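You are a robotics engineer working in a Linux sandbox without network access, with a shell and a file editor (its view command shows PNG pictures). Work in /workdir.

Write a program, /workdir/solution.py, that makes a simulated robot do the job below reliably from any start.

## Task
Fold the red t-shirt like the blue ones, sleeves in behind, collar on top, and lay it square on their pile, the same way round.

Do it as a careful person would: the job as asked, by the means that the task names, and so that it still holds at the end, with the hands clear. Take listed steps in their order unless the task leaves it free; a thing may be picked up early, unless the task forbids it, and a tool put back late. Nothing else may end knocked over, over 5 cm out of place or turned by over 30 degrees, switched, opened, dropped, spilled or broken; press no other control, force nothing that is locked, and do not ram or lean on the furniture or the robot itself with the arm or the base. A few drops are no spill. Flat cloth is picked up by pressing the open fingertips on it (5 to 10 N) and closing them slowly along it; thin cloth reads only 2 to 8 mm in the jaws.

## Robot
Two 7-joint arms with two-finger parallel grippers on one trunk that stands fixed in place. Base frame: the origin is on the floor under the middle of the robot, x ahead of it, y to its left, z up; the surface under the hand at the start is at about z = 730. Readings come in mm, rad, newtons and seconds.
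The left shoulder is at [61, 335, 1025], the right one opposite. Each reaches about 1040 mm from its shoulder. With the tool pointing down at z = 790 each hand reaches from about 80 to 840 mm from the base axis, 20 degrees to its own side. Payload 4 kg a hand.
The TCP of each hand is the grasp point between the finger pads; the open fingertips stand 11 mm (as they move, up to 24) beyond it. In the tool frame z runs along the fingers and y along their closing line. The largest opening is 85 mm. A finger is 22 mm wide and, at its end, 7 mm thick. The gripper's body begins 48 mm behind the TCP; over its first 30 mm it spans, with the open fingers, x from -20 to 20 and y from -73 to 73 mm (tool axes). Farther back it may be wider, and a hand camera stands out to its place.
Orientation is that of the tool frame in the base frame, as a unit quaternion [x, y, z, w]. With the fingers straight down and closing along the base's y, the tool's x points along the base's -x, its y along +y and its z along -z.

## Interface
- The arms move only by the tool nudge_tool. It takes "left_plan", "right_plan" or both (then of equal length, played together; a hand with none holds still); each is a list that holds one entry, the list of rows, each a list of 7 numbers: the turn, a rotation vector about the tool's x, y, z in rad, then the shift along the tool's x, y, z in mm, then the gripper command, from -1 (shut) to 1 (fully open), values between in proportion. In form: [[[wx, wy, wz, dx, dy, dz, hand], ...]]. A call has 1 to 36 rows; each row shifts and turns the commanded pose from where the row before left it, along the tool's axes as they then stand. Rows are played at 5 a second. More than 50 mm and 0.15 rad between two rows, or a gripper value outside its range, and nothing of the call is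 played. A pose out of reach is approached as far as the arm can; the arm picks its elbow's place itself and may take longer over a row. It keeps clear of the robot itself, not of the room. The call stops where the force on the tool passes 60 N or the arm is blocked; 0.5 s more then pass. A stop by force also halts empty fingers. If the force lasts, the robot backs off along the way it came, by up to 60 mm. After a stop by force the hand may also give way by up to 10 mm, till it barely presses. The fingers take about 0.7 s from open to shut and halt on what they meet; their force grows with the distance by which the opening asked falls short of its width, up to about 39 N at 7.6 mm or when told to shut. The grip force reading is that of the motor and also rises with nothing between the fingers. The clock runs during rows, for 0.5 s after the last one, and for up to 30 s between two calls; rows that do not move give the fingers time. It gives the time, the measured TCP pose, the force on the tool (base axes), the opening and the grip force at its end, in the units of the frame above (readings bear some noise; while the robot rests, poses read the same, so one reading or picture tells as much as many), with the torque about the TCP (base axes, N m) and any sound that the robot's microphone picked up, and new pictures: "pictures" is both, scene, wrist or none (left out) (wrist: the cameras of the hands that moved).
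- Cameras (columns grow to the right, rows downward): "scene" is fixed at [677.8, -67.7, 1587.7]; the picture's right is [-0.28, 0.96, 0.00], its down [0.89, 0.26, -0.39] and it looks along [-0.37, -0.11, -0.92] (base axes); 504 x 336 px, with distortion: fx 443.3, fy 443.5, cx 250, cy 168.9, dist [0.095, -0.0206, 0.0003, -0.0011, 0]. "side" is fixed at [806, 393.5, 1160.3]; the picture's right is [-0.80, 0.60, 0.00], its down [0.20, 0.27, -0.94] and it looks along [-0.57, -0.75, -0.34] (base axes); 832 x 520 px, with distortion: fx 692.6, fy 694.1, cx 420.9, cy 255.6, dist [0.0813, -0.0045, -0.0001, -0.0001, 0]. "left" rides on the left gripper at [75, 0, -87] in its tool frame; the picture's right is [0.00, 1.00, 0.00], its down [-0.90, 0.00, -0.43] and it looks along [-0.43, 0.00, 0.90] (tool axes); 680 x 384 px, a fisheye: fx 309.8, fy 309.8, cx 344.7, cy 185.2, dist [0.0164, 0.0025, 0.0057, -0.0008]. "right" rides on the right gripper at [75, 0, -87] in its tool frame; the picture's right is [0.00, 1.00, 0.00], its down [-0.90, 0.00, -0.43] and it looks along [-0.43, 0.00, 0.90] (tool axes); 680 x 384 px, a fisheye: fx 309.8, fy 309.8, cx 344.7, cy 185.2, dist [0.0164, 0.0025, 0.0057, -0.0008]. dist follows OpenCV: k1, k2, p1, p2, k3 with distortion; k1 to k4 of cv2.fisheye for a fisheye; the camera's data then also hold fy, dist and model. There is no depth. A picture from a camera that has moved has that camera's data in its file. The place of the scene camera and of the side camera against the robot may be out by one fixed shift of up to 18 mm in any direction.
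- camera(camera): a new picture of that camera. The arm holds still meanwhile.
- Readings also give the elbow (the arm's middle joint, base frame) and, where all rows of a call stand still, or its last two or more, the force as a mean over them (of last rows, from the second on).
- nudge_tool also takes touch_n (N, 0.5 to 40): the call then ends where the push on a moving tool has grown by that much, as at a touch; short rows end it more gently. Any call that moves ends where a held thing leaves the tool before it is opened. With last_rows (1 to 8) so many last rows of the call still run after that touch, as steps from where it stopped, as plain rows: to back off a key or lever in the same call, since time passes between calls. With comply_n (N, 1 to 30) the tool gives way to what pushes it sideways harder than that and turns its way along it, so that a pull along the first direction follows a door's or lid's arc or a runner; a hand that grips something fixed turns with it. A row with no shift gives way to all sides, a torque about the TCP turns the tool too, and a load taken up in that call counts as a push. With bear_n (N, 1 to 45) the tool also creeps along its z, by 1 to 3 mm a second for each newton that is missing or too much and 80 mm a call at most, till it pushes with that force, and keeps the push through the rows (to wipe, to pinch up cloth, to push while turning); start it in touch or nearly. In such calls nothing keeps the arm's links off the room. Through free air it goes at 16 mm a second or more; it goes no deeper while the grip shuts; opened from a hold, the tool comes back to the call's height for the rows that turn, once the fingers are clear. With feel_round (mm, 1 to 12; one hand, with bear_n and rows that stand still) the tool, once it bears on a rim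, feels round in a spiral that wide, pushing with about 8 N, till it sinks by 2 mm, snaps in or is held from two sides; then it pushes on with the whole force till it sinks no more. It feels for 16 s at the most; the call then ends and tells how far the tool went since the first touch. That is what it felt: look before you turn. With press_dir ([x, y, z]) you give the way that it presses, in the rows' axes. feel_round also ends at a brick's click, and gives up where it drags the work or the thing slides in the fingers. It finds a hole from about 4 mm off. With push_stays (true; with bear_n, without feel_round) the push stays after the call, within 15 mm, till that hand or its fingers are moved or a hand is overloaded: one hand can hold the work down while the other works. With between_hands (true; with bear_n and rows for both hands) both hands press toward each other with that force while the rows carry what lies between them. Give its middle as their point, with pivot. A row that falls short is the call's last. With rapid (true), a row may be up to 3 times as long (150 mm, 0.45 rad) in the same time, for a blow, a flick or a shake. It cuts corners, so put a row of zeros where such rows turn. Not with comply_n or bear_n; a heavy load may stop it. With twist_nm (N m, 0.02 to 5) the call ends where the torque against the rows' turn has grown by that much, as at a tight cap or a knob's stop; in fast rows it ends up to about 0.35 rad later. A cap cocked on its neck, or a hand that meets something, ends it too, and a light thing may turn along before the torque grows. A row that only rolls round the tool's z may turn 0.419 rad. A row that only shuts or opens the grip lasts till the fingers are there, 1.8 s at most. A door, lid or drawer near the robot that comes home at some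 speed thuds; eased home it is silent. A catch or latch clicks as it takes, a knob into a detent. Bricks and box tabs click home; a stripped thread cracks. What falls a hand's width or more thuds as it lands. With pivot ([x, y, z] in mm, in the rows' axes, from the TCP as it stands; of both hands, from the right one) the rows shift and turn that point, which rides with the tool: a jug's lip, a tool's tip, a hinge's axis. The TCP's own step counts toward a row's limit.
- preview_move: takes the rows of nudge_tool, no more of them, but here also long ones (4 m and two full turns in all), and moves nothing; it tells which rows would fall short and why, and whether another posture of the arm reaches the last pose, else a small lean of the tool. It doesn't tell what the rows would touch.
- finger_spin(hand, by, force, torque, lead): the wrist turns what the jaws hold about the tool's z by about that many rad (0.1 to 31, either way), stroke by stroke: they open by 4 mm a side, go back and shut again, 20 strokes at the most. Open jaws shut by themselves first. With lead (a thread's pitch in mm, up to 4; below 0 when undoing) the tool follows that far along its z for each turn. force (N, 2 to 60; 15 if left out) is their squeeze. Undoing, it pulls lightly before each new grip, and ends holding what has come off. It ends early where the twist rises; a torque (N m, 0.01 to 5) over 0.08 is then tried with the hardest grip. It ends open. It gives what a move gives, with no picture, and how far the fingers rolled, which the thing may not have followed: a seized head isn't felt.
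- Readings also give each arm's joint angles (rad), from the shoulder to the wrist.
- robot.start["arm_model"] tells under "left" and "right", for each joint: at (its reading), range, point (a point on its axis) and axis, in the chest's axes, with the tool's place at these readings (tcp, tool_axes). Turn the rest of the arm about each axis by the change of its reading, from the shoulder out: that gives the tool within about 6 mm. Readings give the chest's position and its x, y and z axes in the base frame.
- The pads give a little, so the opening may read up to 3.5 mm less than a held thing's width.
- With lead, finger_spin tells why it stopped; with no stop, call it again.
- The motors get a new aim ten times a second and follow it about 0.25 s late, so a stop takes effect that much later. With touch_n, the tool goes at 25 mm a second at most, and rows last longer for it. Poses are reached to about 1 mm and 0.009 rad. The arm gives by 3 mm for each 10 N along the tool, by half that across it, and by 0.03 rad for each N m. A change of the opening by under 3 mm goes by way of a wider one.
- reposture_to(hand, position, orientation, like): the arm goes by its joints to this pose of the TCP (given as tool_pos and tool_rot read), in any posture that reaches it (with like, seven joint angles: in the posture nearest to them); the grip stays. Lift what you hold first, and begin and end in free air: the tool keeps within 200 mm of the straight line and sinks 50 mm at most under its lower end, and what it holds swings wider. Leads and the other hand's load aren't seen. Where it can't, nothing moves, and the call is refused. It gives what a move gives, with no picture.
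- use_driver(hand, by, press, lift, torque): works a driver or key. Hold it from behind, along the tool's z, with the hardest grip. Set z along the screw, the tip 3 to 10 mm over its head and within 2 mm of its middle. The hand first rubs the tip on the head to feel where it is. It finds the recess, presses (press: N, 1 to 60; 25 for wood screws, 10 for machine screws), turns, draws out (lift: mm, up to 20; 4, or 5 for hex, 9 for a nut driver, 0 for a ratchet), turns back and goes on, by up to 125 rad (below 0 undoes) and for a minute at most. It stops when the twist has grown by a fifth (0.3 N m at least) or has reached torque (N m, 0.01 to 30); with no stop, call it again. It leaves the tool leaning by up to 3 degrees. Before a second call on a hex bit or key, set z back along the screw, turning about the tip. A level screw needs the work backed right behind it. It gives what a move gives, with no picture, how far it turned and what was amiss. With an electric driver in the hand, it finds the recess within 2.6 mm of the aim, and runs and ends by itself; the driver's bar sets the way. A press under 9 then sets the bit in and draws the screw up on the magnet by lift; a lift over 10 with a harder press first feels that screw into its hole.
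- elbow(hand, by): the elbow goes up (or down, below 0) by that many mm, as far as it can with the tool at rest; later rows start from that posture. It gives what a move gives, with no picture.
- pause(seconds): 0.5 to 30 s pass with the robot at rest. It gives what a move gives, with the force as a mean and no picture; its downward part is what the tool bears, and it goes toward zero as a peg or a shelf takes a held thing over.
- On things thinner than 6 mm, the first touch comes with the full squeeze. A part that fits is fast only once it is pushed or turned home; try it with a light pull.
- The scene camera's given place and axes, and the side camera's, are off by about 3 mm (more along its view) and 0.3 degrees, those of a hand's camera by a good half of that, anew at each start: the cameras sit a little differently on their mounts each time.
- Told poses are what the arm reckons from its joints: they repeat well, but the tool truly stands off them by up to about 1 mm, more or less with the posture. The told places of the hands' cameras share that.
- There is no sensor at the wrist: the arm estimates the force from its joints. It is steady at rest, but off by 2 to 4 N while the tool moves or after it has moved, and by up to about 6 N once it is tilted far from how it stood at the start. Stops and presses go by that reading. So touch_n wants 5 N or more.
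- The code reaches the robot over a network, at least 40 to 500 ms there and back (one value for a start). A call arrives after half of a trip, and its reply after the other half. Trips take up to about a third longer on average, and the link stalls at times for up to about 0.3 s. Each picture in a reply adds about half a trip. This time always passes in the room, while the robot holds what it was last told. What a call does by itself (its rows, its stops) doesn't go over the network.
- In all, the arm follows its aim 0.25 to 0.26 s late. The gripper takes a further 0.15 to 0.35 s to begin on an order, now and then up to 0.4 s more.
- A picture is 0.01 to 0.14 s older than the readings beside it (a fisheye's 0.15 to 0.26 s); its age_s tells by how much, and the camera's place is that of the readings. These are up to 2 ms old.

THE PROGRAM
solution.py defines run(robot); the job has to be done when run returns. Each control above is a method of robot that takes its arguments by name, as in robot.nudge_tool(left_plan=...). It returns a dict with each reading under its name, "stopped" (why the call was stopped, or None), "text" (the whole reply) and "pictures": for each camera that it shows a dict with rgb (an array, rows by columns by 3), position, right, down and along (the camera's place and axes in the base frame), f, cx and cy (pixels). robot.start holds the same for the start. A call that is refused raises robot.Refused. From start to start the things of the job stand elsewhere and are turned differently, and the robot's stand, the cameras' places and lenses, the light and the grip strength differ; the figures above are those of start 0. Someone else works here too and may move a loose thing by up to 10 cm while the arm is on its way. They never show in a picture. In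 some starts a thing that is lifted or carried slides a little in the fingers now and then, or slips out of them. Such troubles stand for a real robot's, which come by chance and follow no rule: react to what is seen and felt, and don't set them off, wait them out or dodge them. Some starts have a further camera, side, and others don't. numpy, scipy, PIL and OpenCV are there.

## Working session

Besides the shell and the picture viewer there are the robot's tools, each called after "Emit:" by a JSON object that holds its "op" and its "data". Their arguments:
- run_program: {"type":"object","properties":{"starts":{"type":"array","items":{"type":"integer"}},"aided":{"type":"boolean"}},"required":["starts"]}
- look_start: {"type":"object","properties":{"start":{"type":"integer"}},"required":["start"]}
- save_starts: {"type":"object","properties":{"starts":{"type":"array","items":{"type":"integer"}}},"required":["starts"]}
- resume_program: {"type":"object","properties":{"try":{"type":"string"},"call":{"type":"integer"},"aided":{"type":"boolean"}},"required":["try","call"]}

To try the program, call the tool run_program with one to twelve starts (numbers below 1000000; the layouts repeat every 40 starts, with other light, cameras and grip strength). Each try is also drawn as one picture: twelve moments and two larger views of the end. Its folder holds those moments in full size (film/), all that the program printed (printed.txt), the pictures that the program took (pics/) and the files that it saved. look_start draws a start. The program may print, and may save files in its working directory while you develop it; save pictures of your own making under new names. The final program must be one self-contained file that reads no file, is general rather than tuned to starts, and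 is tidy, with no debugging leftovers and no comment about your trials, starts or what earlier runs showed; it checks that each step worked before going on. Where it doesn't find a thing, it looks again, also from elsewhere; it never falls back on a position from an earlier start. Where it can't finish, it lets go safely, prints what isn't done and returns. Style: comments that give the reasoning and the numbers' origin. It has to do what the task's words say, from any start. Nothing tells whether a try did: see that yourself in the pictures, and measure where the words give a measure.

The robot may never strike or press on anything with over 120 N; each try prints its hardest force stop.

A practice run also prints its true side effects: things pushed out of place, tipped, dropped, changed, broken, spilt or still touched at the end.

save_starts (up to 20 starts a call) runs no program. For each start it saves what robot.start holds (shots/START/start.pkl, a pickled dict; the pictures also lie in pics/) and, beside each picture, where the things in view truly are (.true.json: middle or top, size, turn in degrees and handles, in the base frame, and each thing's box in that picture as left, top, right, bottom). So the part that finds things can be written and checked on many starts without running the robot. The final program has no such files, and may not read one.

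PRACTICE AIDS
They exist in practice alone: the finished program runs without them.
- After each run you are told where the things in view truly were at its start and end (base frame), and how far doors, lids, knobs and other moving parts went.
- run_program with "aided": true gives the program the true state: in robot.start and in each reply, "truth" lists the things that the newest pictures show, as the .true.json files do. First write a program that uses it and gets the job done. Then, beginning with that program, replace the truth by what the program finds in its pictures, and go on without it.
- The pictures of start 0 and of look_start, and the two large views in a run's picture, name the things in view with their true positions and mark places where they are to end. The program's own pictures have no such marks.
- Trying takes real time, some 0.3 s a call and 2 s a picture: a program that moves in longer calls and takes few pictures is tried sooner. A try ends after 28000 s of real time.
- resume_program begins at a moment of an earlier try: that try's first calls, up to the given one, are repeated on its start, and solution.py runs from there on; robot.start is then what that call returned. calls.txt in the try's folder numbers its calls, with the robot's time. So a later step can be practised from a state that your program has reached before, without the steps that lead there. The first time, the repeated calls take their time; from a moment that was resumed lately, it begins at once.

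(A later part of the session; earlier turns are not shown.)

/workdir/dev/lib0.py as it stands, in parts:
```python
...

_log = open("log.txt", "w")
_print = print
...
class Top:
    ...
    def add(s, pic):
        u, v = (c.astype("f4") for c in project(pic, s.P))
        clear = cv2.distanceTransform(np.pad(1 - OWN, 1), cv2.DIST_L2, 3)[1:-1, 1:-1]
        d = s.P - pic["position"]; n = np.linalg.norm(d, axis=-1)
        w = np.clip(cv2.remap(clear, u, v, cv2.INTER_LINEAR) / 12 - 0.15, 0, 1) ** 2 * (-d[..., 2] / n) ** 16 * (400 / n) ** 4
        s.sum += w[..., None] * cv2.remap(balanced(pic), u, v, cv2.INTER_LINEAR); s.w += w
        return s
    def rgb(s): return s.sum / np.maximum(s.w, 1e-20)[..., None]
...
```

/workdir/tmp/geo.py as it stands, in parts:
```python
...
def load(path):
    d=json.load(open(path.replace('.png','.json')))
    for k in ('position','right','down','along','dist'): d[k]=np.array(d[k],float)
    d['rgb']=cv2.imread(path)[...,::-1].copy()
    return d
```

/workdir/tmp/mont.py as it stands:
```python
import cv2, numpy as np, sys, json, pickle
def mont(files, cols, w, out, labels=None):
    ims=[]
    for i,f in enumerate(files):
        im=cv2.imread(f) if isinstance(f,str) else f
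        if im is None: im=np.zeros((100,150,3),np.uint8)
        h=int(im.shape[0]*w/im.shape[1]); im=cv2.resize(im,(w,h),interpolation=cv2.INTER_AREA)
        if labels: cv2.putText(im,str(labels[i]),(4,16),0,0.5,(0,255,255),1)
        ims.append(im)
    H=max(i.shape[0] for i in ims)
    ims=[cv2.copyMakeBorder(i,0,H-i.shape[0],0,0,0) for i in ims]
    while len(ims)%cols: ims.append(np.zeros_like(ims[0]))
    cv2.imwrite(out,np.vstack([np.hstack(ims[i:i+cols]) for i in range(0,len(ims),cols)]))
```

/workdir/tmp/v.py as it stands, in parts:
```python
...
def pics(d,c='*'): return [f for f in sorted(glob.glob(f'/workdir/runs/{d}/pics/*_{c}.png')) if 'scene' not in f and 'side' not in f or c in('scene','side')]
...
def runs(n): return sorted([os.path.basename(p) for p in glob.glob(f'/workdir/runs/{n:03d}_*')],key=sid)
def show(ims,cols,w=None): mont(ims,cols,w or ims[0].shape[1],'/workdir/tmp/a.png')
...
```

Emit:
{"op": "run_program", "data": {"starts": [0,1,2,4,6,8,10,12,14,17,19,34], "aided": true}}

```text
start 0: the program ran to its end; ended at 21 s after 4 calls; force stops 0; side effects: none; picture: runs/012_start0/film.png
truly, at the start (base frame, mm): red t-shirt middle [557.0, -108.0, 769.0], its own corners (two of the hem, then the upper outer ends) [[518.0, -235.0, 732.0], [540.0, -155.0, 732.0], [626.0, -119.0, 731.0], [439.0, -193.0, 731.0]], the middle of its top edge [562.0, 13.0, 732.0], 14% lying open; folded blue t-shirt middle [515.0, -469.0, 759.0], turned -91.0 degrees; folded blue t-shirt middle [532.0, -466.0, 739.0], turned -93.0 degrees; winding key middle [381.0, 320.0, 774.0], turned -90.0 degrees; blue cell middle [381.0, 380.0, 755.0], turned -90.0 degrees; eye loupe middle [316.0, 370.0, 748.0], turned -90.0 degrees
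truly, at the end (base frame, mm): red t-shirt middle [557.0, -108.0, 769.0], its own corners (two of the hem, then the upper outer ends) [[518.0, -235.0, 732.0], [540.0, -155.0, 732.0], [626.0, -119.0, 731.0], [439.0, -193.0, 731.0]], the middle of its top edge [562.0, 13.0, 732.0], 14% lying open

start 1: the program ran to its end; ended at 21 s after 4 calls; force stops 0; side effects: none; picture: runs/012_start1/film.png
truly, at the start (base frame, mm): red t-shirt middle [510.0, -159.0, 769.0], its own corners (two of the hem, then the upper outer ends) [[458.0, -281.0, 732.0], [488.0, -204.0, 732.0], [577.0, -176.0, 731.0], [383.0, -230.0, 731.0]], the middle of its top edge [527.0, -39.0, 732.0], 14% lying open; folded blue t-shirt middle [552.0, -473.0, 759.0], turned -95.0 degrees; folded blue t-shirt middle [568.0, -476.0, 739.0], turned -98.0 degrees; winding key middle [381.0, 320.0, 774.0], turned -90.0 degrees; blue cell middle [381.0, 380.0, 755.0], turned -90.0 degrees; duster middle [554.0, 433.0, 748.0], its own corners [[636.0, 497.0, 741.0], [645.0, 406.0, 737.0], [479.0, 439.0, 731.0], [536.0, 526.0, 731.0]], 25% lying open; eye loupe middle [316.0, 370.0, 748.0], turned -90.0 degrees
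truly, at the end (base frame, mm): red t-shirt middle [510.0, -159.0, 769.0], its own corners (two of the hem, then the upper outer ends) [[458.0, -281.0, 732.0], [488.0, -204.0, 732.0], [577.0, -176.0, 731.0], [383.0, -230.0, 731.0]], the middle of its top edge [527.0, -39.0, 732.0], 14% lying open

start 2: the program ran to its end; ended at 15 s after 4 calls; force stops 0; side effects: none; picture: runs/012_start2/film.png
truly, at the start (base frame, mm): red t-shirt middle [582.0, 78.0, 769.0], its own corners (two of the hem, then the upper outer ends) [[545.0, -50.0, 732.0], [566.0, 30.0, 732.0], [651.0, 69.0, 731.0], [465.0, -9.0, 731.0]], the middle of its top edge [585.0, 199.0, 732.0], 14% lying open; folded blue t-shirt middle [544.0, -311.0, 759.0], turned -90.0 degrees; folded blue t-shirt middle [561.0, -308.0, 739.0], turned -93.0 degrees; winding key middle [431.0, 470.0, 774.0], turned -90.0 degrees; blue cell middle [431.0, 530.0, 755.0], turned -90.0 degrees
truly, at the end (base frame, mm): red t-shirt middle [582.0, 78.0, 769.0], its own corners (two of the hem, then the upper outer ends) [[545.0, -50.0, 732.0], [566.0, 30.0, 732.0], [651.0, 69.0, 731.0], [465.0, -9.0, 731.0]], the middle of its top edge [585.0, 199.0, 732.0], 14% lying open

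start 4: the program ran to its end; ended at 15 s after 4 calls; force stops 0; side effects: none; picture: runs/012_start4/film.png
truly, at the start (base frame, mm): red t-shirt middle [553.0, 100.0, 769.0], its own corners (two of the hem, then the upper outer ends) [[512.0, -26.0, 732.0], [535.0, 54.0, 732.0], [621.0, 89.0, 731.0], [434.0, 17.0, 731.0]], the middle of its top edge [560.0, 222.0, 732.0], 14% lying open; folded blue t-shirt middle [542.0, -266.0, 759.0], turned -92.0 degrees; folded blue t-shirt middle [559.0, -265.0, 739.0], turned -95.0 degrees; winding key middle [381.0, 520.0, 774.0], turned -90.0 degrees; blue cell middle [381.0, 580.0, 755.0], turned -90.0 degrees; eye loupe middle [316.0, 570.0, 748.0], turned -90.0 degrees
truly, at the end (base frame, mm): red t-shirt middle [553.0, 100.0, 769.0], its own corners (two of the hem, then the upper outer ends) [[512.0, -26.0, 732.0], [535.0, 54.0, 732.0], [621.0, 89.0, 731.0], [434.0, 17.0, 731.0]], the middle of its top edge [560.0, 222.0, 732.0], 14% lying open

start 6: the program ran to its end; ended at 23 s after 4 calls; force stops 0; side effects: none; picture: runs/012_start6/film.png
truly, at the start (base frame, mm): red t-shirt middle [424.0, -351.0, 769.0], its own corners (two of the hem, then the upper outer ends) [[364.0, -469.0, 732.0], [399.0, -394.0, 732.0], [490.0, -372.0, 731.0], [293.0, -414.0, 731.0]], the middle of its top edge [450.0, -232.0, 732.0], 14% lying open; winding key middle [331.0, 70.0, 774.0], turned -90.0 degrees; blue cell middle [331.0, 130.0, 755.0], turned -90.0 degrees; eye loupe middle [266.0, 120.0, 748.0], turned -90.0 degrees; blue cell middle [341.0, 205.0, 755.0], turned -90.0 degrees; grease pot middle [266.0, 190.0, 749.0], turned -90.0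 degrees; duster middle [504.0, 183.0, 748.0], its own corners [[586.0, 247.0, 741.0], [595.0, 156.0, 737.0], [430.0, 189.0, 731.0], [486.0, 276.0, 731.0]], 25% lying open; folded blue t-shirt middle [441.0, -712.0, 759.0], turned -99.0 degrees; oil bottle middle [346.0, 270.0, 766.0], turned -90.0 degrees; folded blue t-shirt middle [456.0, -712.0, 739.0], turned -101.0 degrees; dust blower middle [271.0, 260.0, 774.0], turned -90.0 degrees
truly, at the end (base frame, mm): red t-shirt middle [424.0, -351.0, 769.0], its own corners (two of the hem, then the upper outer ends) [[364.0, -469.0, 732.0], [399.0, -394.0, 732.0], [490.0, -372.0, 731.0], [293.0, -414.0, 731.0]], the middle of its top edge [450.0, -232.0, 732.0], 14% lying open

start 8: the program ran to its end; ended at 15 s after 4 calls; force stops 0; side effects: none; picture: runs/012_start8/film.png
truly, at the start (base frame, mm): red t-shirt middle [501.0, 31.0, 769.0], its own corners (two of the hem, then the upper outer ends) [[402.0, -57.0, 732.0], [462.0, 0.0, 732.0], [554.0, -13.0, 731.0], [356.0, 20.0, 731.0]], the middle of its top edge [568.0, 132.0, 732.0], 14% lying open; folded blue t-shirt middle [602.0, -303.0, 759.0], turned -93.0 degrees; folded blue t-shirt middle [619.0, -303.0, 739.0], turned -96.0 degrees; winding key middle [431.0, 470.0, 774.0], turned -90.0 degrees; blue cell middle [431.0, 530.0, 755.0], turned -90.0 degrees; eye loupe middle [366.0, 520.0, 748.0], turned -90.0 degrees
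truly, at the end (base frame, mm): red t-shirt middle [501.0, 31.0, 769.0], its own corners (two of the hem, then the upper outer ends) [[402.0, -57.0, 732.0], [462.0, 0.0, 732.0], [554.0, -13.0, 731.0], [356.0, 20.0, 731.0]], the middle of its top edge [568.0, 132.0, 732.0], 14% lying open

start 10: the program ran to its end; ended at 22 s after 4 calls; force stops 0; side effects: none; picture: runs/012_start10/film.png
truly, at the start (base frame, mm): red t-shirt middle [468.0, -209.0, 769.0], its own corners (two of the hem, then the upper outer ends) [[415.0, -330.0, 732.0], [446.0, -254.0, 732.0], [535.0, -227.0, 731.0], [341.0, -279.0, 731.0]], the middle of its top edge [488.0, -89.0, 732.0], 14% lying open; folded blue t-shirt middle [481.0, -516.0, 759.0], turned -95.0 degrees; folded blue t-shirt middle [497.0, -519.0, 739.0], turned -98.0 degrees; winding key middle [331.0, 270.0, 774.0], turned -90.0 degrees; blue cell middle [331.0, 330.0, 755.0], turned -90.0 degrees; eye loupe middle [266.0, 320.0, 748.0], turned -90.0 degrees
truly, at the end (base frame, mm): red t-shirt middle [468.0, -209.0, 769.0], its own corners (two of the hem, then the upper outer ends) [[415.0, -330.0, 732.0], [446.0, -254.0, 732.0], [535.0, -227.0, 731.0], [341.0, -279.0, 731.0]], the middle of its top edge [488.0, -89.0, 732.0], 14% lying open

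start 12: the program ran to its end; ended at 23 s after 4 calls; force stops 0; side effects: none; picture: runs/012_start12/film.png
truly, at the start (base frame, mm): red t-shirt middle [491.0, 78.0, 769.0], its own corners (two of the hem, then the upper outer ends) [[452.0, -48.0, 732.0], [474.0, 31.0, 732.0], [560.0, 68.0, 731.0], [373.0, -6.0, 731.0]], the middle of its top edge [496.0, 200.0, 732.0], 14% lying open; folded blue t-shirt middle [479.0, -264.0, 759.0], turned -93.0 degrees; folded blue t-shirt middle [496.0, -265.0, 739.0], turned -96.0 degrees; winding key middle [381.0, 520.0, 774.0], turned -90.0 degrees
truly, at the end (base frame, mm): red t-shirt middle [491.0, 78.0, 769.0], its own corners (two of the hem, then the upper outer ends) [[452.0, -48.0, 732.0], [474.0, 31.0, 732.0], [560.0, 68.0, 731.0], [373.0, -6.0, 731.0]], the middle of its top edge [496.0, 200.0, 732.0], 14% lying open

start 14: the program ran to its end; ended at 22 s after 4 calls; force stops 0; side effects: none; picture: runs/012_start14/film.png
truly, at the start (base frame, mm): red t-shirt middle [549.0, -368.0, 769.0], its own corners (two of the hem, then the upper outer ends) [[540.0, -500.0, 732.0], [543.0, -418.0, 732.0], [618.0, -362.0, 731.0], [454.0, -477.0, 731.0]], the middle of its top edge [527.0, -249.0, 732.0], 14% lying open; winding key middle [431.0, 70.0, 774.0], turned -90.0 degrees; folded blue t-shirt middle [561.0, -710.0, 759.0], turned -100.0 degrees; blue cell middle [431.0, 130.0, 755.0], turned -90.0 degrees; eye loupe middle [366.0, 120.0, 748.0], turned -90.0 degrees; folded blue t-shirt middle [577.0, -709.0, 739.0], turned -103.0 degrees; blue cell middle [441.0, 205.0, 755.0], turned -90.0 degrees; grease pot middle [366.0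, 190.0, 749.0], turned -90.0 degrees; duster middle [604.0, 183.0, 748.0], its own corners [[686.0, 247.0, 741.0], [695.0, 156.0, 737.0], [530.0, 189.0, 731.0], [586.0, 276.0, 731.0]], 25% lying open
truly, at the end (base frame, mm): red t-shirt middle [549.0, -368.0, 769.0], its own corners (two of the hem, then the upper outer ends) [[540.0, -500.0, 732.0], [543.0, -418.0, 732.0], [618.0, -362.0, 731.0], [454.0, -477.0, 731.0]], the middle of its top edge [527.0, -249.0, 732.0], 14% lying open

start 17: the program ran to its end; ended at 24 s after 4 calls; force stops 0; side effects: none; picture: runs/012_start17/film.png
truly, at the start (base frame, mm): red t-shirt middle [474.0, -204.0, 769.0], its own corners (two of the hem, then the upper outer ends) [[375.0, -292.0, 732.0], [435.0, -235.0, 732.0], [527.0, -248.0, 731.0], [329.0, -215.0, 731.0]], the middle of its top edge [541.0, -103.0, 732.0], 14% lying open; folded blue t-shirt middle [531.0, -594.0, 759.0], turned -89.0 degrees; folded blue t-shirt middle [548.0, -589.0, 739.0], turned -92.0 degrees; winding key middle [381.0, 220.0, 774.0], turned -90.0 degrees; blue cell middle [381.0, 280.0, 755.0], turned -90.0 degrees; eye loupe middle [316.0, 270.0, 748.0], turned -90.0 degrees
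truly, at the end (base frame, mm): red t-shirt middle [474.0, -204.0, 769.0], its own corners (two of the hem, then the upper outer ends) [[375.0, -292.0, 732.0], [435.0, -235.0, 732.0], [527.0, -248.0, 731.0], [329.0, -215.0, 731.0]], the middle of its top edge [541.0, -103.0, 732.0], 14% lying open

start 19: the program ran to its end; ended at 24 s after 4 calls; force stops 0; side effects: none; picture: runs/012_start19/film.png
truly, at the start (base frame, mm): red t-shirt middle [489.0, -435.0, 769.0], its own corners (two of the hem, then the upper outer ends) [[412.0, -543.0, 732.0], [458.0, -474.0, 732.0], [551.0, -466.0, 731.0], [350.0, -478.0, 731.0]], the middle of its top edge [531.0, -321.0, 732.0], 14% lying open; winding key middle [381.0, 20.0, 774.0], turned -90.0 degrees; blue cell middle [381.0, 80.0, 755.0], turned -90.0 degrees; eye loupe middle [316.0, 70.0, 748.0], turned -90.0 degrees; blue cell middle [391.0, 155.0, 755.0], turned -90.0 degrees; duster middle [554.0, 133.0, 748.0], its own corners [[636.0, 197.0, 741.0], [645.0, 106.0, 737.0], [480.0, 139.0, 731.0], [536.0, 226.0, 731.0]], 25% lying open; grease pot middle [316.0, 140.0, 749.0], turned -90.0 degrees; oil bottle middle [396.0, 220.0, 766.0], turned -90.0 degrees; dust blower middle [321.0, 210.0, 774.0], turned -90.0 degrees
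truly, at the end (base frame, mm): red t-shirt middle [489.0, -435.0, 769.0], its own corners (two of the hem, then the upper outer ends) [[412.0, -543.0, 732.0], [458.0, -474.0, 732.0], [551.0, -466.0, 731.0], [350.0, -478.0, 731.0]], the middle of its top edge [531.0, -321.0, 732.0], 14% lying open

start 34: the program ran to its end; ended at 16 s after 4 calls; force stops 0; side effects: none; picture: runs/012_start34/film.png
truly, at the start (base frame, mm): red t-shirt middle [633.0, 123.0, 769.0], its own corners (two of the hem, then the upper outer ends) [[610.0, -8.0, 732.0], [622.0, 74.0, 732.0], [702.0, 121.0, 731.0], [526.0, 24.0, 731.0]], the middle of its top edge [623.0, 244.0, 732.0], 14% lying open; winding key middle [481.0, 520.0, 774.0], turned -90.0 degrees; folded blue t-shirt middle [697.0, -267.0, 759.0], turned -93.0 degrees; folded blue t-shirt middle [714.0, -268.0, 739.0], turned -96.0 degrees; blue cell middle [481.0, 580.0, 755.0], turned -90.0 degrees; eye loupe middle [416.0, 570.0, 748.0], turned -90.0 degrees
truly, at the end (base frame, mm): red t-shirt middle [633.0, 123.0, 769.0], its own corners (two of the hem, then the upper outer ends) [[610.0, -8.0, 732.0], [622.0, 74.0, 732.0], [702.0, 121.0, 731.0], [526.0, 24.0, 731.0]], the middle of its top edge [623.0, 244.0, 732.0], 14% lying open
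```

```bash
cd /workdir; cat runs/012_start0/log.txt; cat > tmp/q.py <<'E'
exec(open('tmp/v.py').read())
exec(open('dev/lib0.py').read().replace('open("log.txt", "w")','open("/dev/stdout","w")'))
ims=[]
for d in runs(12):
    t=Top((100,1150,-1100,800),res=3)
    for f in pics(d)[-4:]: t.add(load(f))
    im=np.clip(t.rgb()[...,::-1]*220,0,255).astype(np.uint8).copy(); cv2.putText(im,d,(5,15),0,0.5,(0,255,255),1)
    ims.append(im)
show(ims,3)
E
python3 tmp/q.py
```

```text
(no output)
```

View /workdir/tmp/a.png

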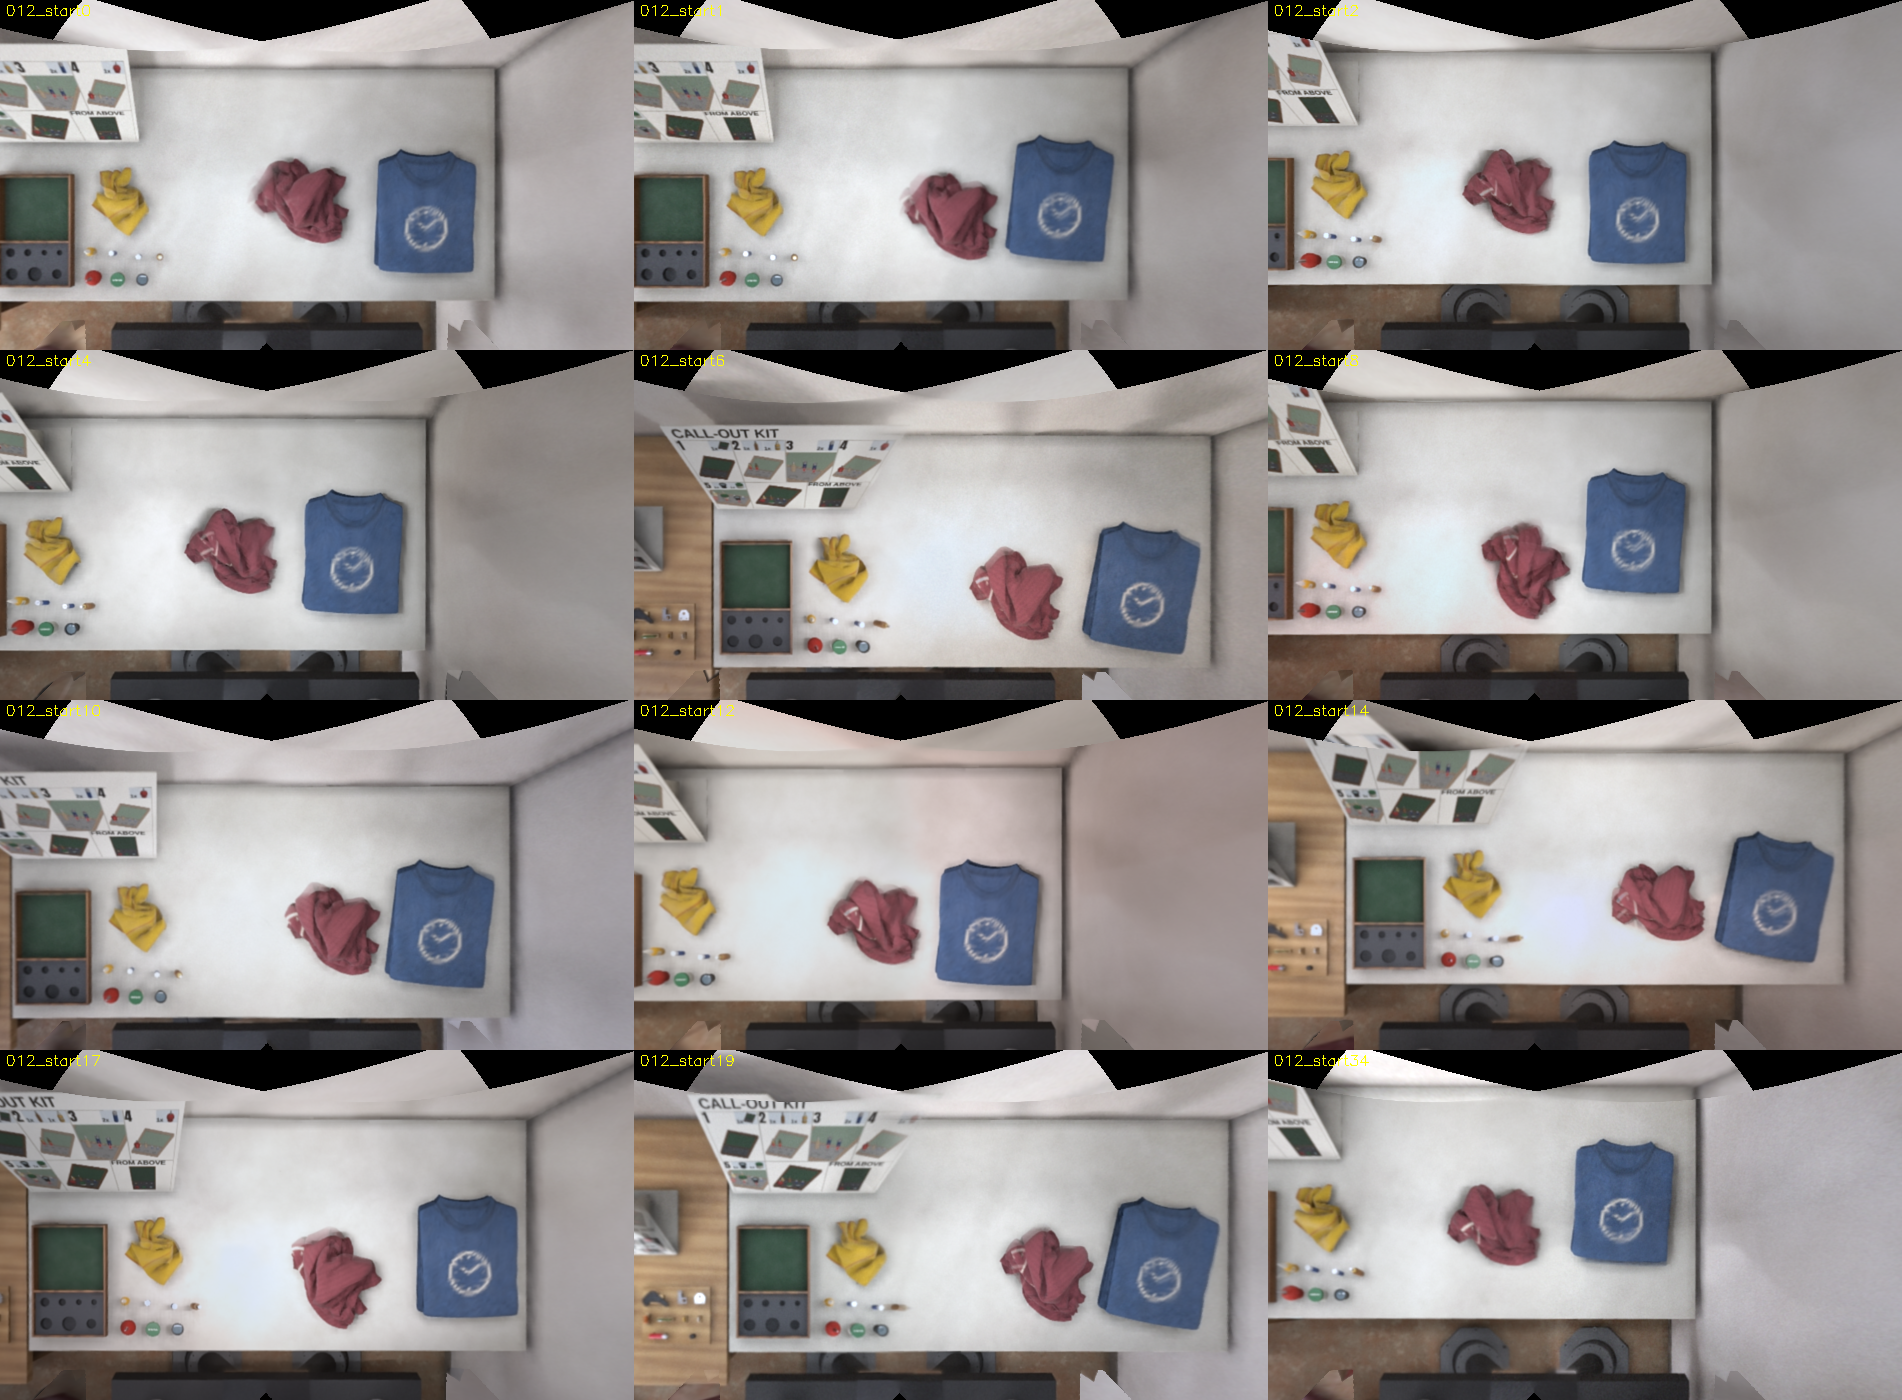

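```bash
cd /workdir; cat dev/lib0.py
```

```text
import time
import cv2
import numpy as np
from scipy.spatial.transform import Rotation as Rot

_log = open("log.txt", "w")
_print = print
def print(*a, **k):
    _print(*a, **k, file=_log); _log.flush()
HANDS = ("left", "right")
DOWN = np.diag([1.0, -1.0, -1.0])   # fingers down, camera on the far side
TABLE = 730.0

def att(roll=0.0, lean=0.0, toward=0.0):
    """attitude triple (deg): lean vector x, y and roll"""
    t = np.radians(toward)
    return np.array([lean * np.cos(t), lean * np.sin(t), roll], float)

def matrix(a):
    a = np.radians(a)
    return (Rot.from_rotvec([a[1], -a[0], 0]) * Rot.from_rotvec([0, 0, a[2]])).as_matrix() @ DOWN

def attitude(R, near=0.0):
    z = R[:, 2]
    lean = np.degrees(np.arctan2(np.hypot(z[0], z[1]), -z[2]))
    a = att(0, lean, np.degrees(np.arctan2(z[1], z[0])))
    x = matrix(a).T @ R[:, 0]
    roll = np.degrees(np.arctan2(-x[1], x[0]))
    a[2] = near + (roll - near + 180) % 360 - 180
    return a

def jaw(mm): return float(np.clip(mm / 42.5 - 1, -1, 1))

class Arms:
    def __init__(s, robot):
        s.robot = robot
        s.last = robot.start
        s.t0 = time.time()
        s.grip = {h: (jaw(robot.start[h + "_opening"]) if robot.start[h + "_opening"] > 20 else -1.0) for h in HANDS}
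    def pos(s, h): return np.array(s.last[h + "_tool_pos"], float)
    def rot(s, h): return Rot.from_quat(s.last[h + "_tool_rot"]).as_matrix()
    def att(s, h):
        q7 = np.degrees(s.last[h + "_joint angles"][6])
        return attitude(s.rot(h), near=(-q7 if h == "left" else q7) * 0.7)
    def call(s, name, **kw):
        r = getattr(s.robot, name)(**kw)
        if "left_tool_pos" in r: s.last = r
        if r.get("stopped"): print("  STOP", name, r["stopped"])
        for l in r["text"].split("\n"):
            if not l.split(":")[0].strip().endswith(("time", "_pos", "_rot", "_force", "_torque", "_opening", " angles", "_elbow", "tool's z of", "chest position", "mean force", "chest axes", "taken")): print("   >", l[:260])
        return r
    def play(s, tracks, **kw):
        n = max(len(t) for t in tracks.values())
        r = None
        pics = kw.pop("pictures", None)
        for a in range(0, n, 36):
            args = {}
            for h, t in tracks.items():
                t = t + [t[-1]] * (n - len(t))
                p, R = s.pos(h), s.rot(h)
                rows = []
                for q, Q, g in t[a:a + 36]:
                    w = Rot.from_matrix(R.T @ Q).as_rotvec(); d = R.T @ (q - p)
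                    k = 3 if kw.get("rapid") else 1
                    w *= min(1, 0.149 * k / (np.linalg.norm(w) + 1e-9)); d *= min(1, 49.5 * k / (np.linalg.norm(d) + 1e-9))
                    rows.append([*w, *d, g])
                    p, R = p + R @ d, R @ Rot.from_rotvec(w).as_matrix()
                    s.grip[h] = g
                args[h + "_plan"] = [[[float(v) for v in row] for row in rows]]
            if pics and a + 36 >= n: args["pictures"] = pics
            r = s.call("nudge_tool", **args, **kw)
            if r["stopped"]: break
        return r
    def go(s, *legs, step=45.0, turn=7.0, **kw):
        """legs: dicts hand -> (pos|None, att|None, grip|None)"""
        hs = [h for h in HANDS if any(h in l for l in legs)]
        cur = {h: (s.pos(h), s.att(h), s.grip[h]) for h in hs}
        tr = {h: [] for h in hs}
        for l in legs:
            tgt = {}
            n = l.get("rows", 1)
            for h in hs:
                t = list(l.get(h, ())) + [None] * 3
                tgt[h] = tuple(cur[h][i] if t[i] is None else np.array(t[i], float) for i in range(3))
                n = max(n, int(np.ceil(np.linalg.norm(tgt[h][0] - cur[h][0]) / l.get("step", step))),
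                        int(np.ceil(np.linalg.norm(tgt[h][1] - cur[h][1]) / l.get("turn", turn))))
            for h in hs:
                for i in range(1, n + 1):
                    p, a, g = (c + (t - c) * i / n for c, t in zip(cur[h], tgt[h]))
                    tr[h].append((p, matrix(a), float(g)))
            cur = tgt
        r = s.play(tr, **kw)
        for h in hs:
            e = np.linalg.norm(s.pos(h) - cur[h][0])
            if e > 8 and not kw.get("touch_n") and not kw.get("bear_n"): print("  short", h, round(e), cur[h][0], s.pos(h))
        return r
    def red(s):
        for t in s.last.get("truth", []) or []:
            if "red t" in t["name"]: return t
    def info(s, tag=""):
        r = s.last
        print(tag, f"t={r['time']} real={time.time()-s.t0:.0f}", *[f"{h[0]}:{np.round(r[h+'_tool_pos']).astype(int).tolist()} Fz{r[h+'_ft_force'][2]} o{r[h+'_opening']} g{r[h+'_grip_force']} q7={r[h+'_joint angles'][6]:.1f}" for h in HANDS])
        t = s.red()
        if t: print("    ", np.array(t["own_corners"] + [t["neck"]], int).tolist(), t["lies_open"], t["top_z"])


SHOULDER = {"left": np.array([61.0, 335, 1025]), "right": np.array([61.0, -335, 1025])}
def hd(v): return float(np.degrees(np.arctan2(v[1], v[0])))
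def unit(v): v = np.array(v, float); return v / np.linalg.norm(v)
def vec(deg): return np.array([np.cos(np.radians(deg)), np.sin(np.radians(deg))])
def wrap(a, mid=0, span=360): return (a - mid + span / 2) % span - span / 2 + mid

def lean_for(h, p, least=0):
    d = np.array(p, float) - SHOULDER[h]
    r, z = np.hypot(*d[:2]), d[2]
    best = None
    for l in range(int(least), 150, 2):
        t = np.array([np.sin(np.radians(l)), -np.cos(np.radians(l))])
        w = np.array([r, z]) - 310 * t
        n = np.linalg.norm(w)
        if best is None or n < best[0]: best = (n, l)
        if n > 705 or n < 260: continue
        fore = np.degrees(np.arctan2(w[1], w[0]) - np.arccos((n * n + 314 ** 2 - 421 ** 2) / (2 * n * 314)))
        if fore - (l - 90) < 103: return l
    return best[1]

def pose(h, p, roll=None, least=0, grip=None):
    head = hd(np.array(p, float) - SHOULDER[h])
    return (np.array(p, float), att(head if roll is None else roll, lean_for(h, p, least), head), grip)

def project(pic, P):
    d = np.asarray(P, float) - pic["position"]
    x, y, z = d @ pic["right"], d @ pic["down"], d @ pic["along"]
    k = pic["dist"]
    r = np.hypot(x, y) + 1e-9; t = np.arctan2(r, z); t2 = t * t
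    s = t * (1 + t2 * (k[0] + t2 * (k[1] + t2 * (k[2] + t2 * k[3])))) / r
    return np.where(t < 1.1, x * s * pic["f"] + pic["cx"], -9), np.where(t < 1.1, y * s * pic["fy"] + pic["cy"], -9)

def redness(rgb):
    l = np.log(cv2.GaussianBlur(rgb.astype(np.float32), (0, 0), 0.7) + 4)
    a, b = l[..., 0] - l[..., 1], l[..., 2] - l[..., 1]
    t = (l[..., 1] > np.percentile(l[..., 1], 70)) & (abs(a) < 0.25)
    a, b = a - np.median(a[t]), b - np.median(b[t])
    return ((a > 0.27) & (b > -0.03)).astype(np.float32)

def red_points(pic, box, z=TABLE + 3, res=2):
    X, Y = np.meshgrid(np.arange(box[0], box[1], res), np.arange(box[2], box[3], res), indexing="ij")
    u, v = project(pic, np.stack([X, Y, np.full(X.shape, z)], -1))
    m = (cv2.remap(redness(pic["rgb"]), u.astype("f4"), v.astype("f4"), cv2.INTER_LINEAR) > 0.5).astype(np.uint8)
    m = cv2.morphologyEx(m, cv2.MORPH_OPEN, np.ones((3, 3)))
    n, lab, st, _ = cv2.connectedComponentsWithStats(m)
    if n < 2: return np.zeros((0, 2))
    m = lab == 1 + np.argmax(st[1:, 4])
    return np.stack([X[m], Y[m]], -1)

def tip(P, d, inset=18):
    """extreme point along d, and the way it points"""
    q = P[np.argmax(P @ d)]
    near = P[np.linalg.norm(P - q, axis=1) < 60]
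    out = unit(q - near.mean(0))
    return q - inset * out, out


def reachable(h, p, a, most=705):
    z = matrix(a)[:, 2]
    w = np.array(p, float) - 310 * z - SHOULDER[h]
    n = np.linalg.norm(w)
    if not 270 < n < most: return False
    u = w / n; up = unit(np.array([0, 0, 1.0]) - u * u[2])
    k = (n * n + 421 ** 2 - 314 ** 2) / (2 * n)
    elbow = k * u + np.sqrt(421 ** 2 - k * k) * up
    return unit(w - elbow) @ z > np.cos(np.radians(106))

def aim(h, xy, dist=450):
    T = np.array([*xy[:2], TABLE])
    head = hd(T - SHOULDER[h])
    for l in range(13, 80, 3):
        a = att(head, l, head)
        p = T - dist * matrix(att(head, l - 13, head))[:, 2] - matrix(a) @ [75, 0, -87]
        if reachable(h, p, a): break
    return p, a, 1

OWN = np.zeros((384, 680), np.uint8)
for sgn in (1, -1):
    cv2.fillPoly(OWN, [np.int32([[344.7 + sgn * x, y] for x, y in [(103, 226), (130, 226), (172, 280), (195, 297), (243, 293), (258, 315), (292, 384), (0, 384), (0, 364), (64, 364), (100, 380), (124, 342), (96, 272)]])], 1)

def balanced(pic):
    """log colours against the white table: brightness, red, blue"""
    l = np.log(cv2.GaussianBlur(pic["rgb"].astype(np.float32), (0, 0), 0.6) + 4)
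    a, b = l[..., 0] - l[..., 1], l[..., 2] - l[..., 1]
    t = (l[..., 1] > np.percentile(l[..., 1], 80)) & (abs(a) < 0.25)
    return np.exp(l - np.median(l[t], axis=0)).astype(np.float32)

class Top:
    def __init__(s, box, res=2.0, z=TABLE + 3):
        s.box, s.res = box, res
        s.X, s.Y = np.meshgrid(np.arange(box[1], box[0], -res), np.arange(box[3], box[2], -res), indexing="ij")
        s.P = np.stack([s.X, s.Y, np.full(s.X.shape, z)], -1)
        s.w = np.zeros(s.X.shape, np.float32); s.sum = np.zeros((*s.X.shape, 3), np.float32)
    def add(s, pic):
        u, v = (c.astype("f4") for c in project(pic, s.P))
        clear = cv2.distanceTransform(np.pad(1 - OWN, 1), cv2.DIST_L2, 3)[1:-1, 1:-1]
        d = s.P - pic["position"]; n = np.linalg.norm(d, axis=-1)
        w = np.clip(cv2.remap(clear, u, v, cv2.INTER_LINEAR) / 12 - 0.15, 0, 1) ** 2 * (-d[..., 2] / n) ** 16 * (400 / n) ** 4
        s.sum += w[..., None] * cv2.remap(balanced(pic), u, v, cv2.INTER_LINEAR); s.w += w
        return s
    def rgb(s): return s.sum / np.maximum(s.w, 1e-20)[..., None]
    def red(s):
        l = np.log(s.rgb() + 1e-3)
        m = ((l[..., 0] - l[..., 1] > 0.27) & (l[..., 2] - l[..., 1] > -0.03)).astype(np.uint8)
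        m = cv2.morphologyEx(m, cv2.MORPH_OPEN, np.ones((3, 3)))
        n, lab, st, _ = cv2.connectedComponentsWithStats(m)
        return lab == 1 + np.argmax(st[1:, 4]) if n > 1 else m > 0
    def points(s):
        m = s.red(); return np.stack([s.X[m], s.Y[m]], -1)
    def save(s, name):
        im = np.clip(s.rgb()[..., ::-1] * 220, 0, 255).astype(np.uint8)
        cv2.imwrite(f"top_{name}_{int(s.box[1])}_{int(s.box[3])}.png", im)

def look(A, h, xy, dist=400, others={}):
    A.go({h: aim(h, xy, dist), **others}, {"rows": 2}, pictures="wrist")
    return A.last["pictures"][h]

def survey(A, box, c, name, dx=160, dy=170, dist=470):
    top = Top(box)
    for x in (c[0] - dx, c[0] + dx):
        A.go({"left": aim("left", [x, c[1] + dy], dist), "right": aim("right", [x, c[1] - dy], dist)}, {"rows": 2}, pictures="wrist")
        for h in HANDS: top.add(A.last["pictures"][h])
    top.save(name); A.info("survey " + name)
    return top

def pinch(A, spots, opening=45, force=8, rows=6, z0=TABLE, pic=False, above=90):
    """spots: hand -> (xy, roll)"""
    legs = [{}, {}]
    for h, (p, roll) in spots.items():
        head = hd(np.array(p[:2]) - SHOULDER[h][:2])
        roll = wrap(roll, head)
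        if abs(roll - head) > 150: roll = wrap(roll + 180, head)
        _, a, _ = pose(h, [*p[:2], z0 + 30], roll)
        zt = matrix(a)[:, 2]
        base = np.array([*p[:2], z0]) - 22 * zt
        legs[0][h] = (base + [0, 0, above], a, jaw(opening)); legs[1][h] = (base + [0, 0, 9],)
    A.go(*legs, {"rows": 1}); A.info("above")
    seq = [{**{h: () for h in spots}, "rows": 3}]
    for i in range(1, rows + 1):
        seq.append({h: (A.pos(h) + 0.7 * (-1) ** i * A.rot(h)[:, 0], None, jaw(opening * (1 - i / rows))) for h in spots})
    seq += [{h: (A.pos(h) + 0.7 * (-1) ** (rows + i) * A.rot(h)[:, 0],) for h in spots} for i in (1, 2)]
    A.go(*seq, bear_n=force, pictures="wrist" if pic else None); A.info("shut")

def release(A, hs, opening=35, up=100):
    A.go({h: (None, None, jaw(opening)) for h in hs}, {h: (A.pos(h) + [0, 0, up],) for h in hs}); A.info("released")

def ident(robot):
    c = [t for t in robot.start["truth"] if "red t" in t["name"]][0]["centre"]
    return min(KNOWN, key=lambda k: np.hypot(KNOWN[k][0][0] - c[0], KNOWN[k][0][1] - c[1]))
def both(x, y, z, half, roll=None, least=0):
    return {"left": pose("left", [x, y + half, z], roll, least), "right": pose("right", [x, y - half, z], roll, least)}
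```

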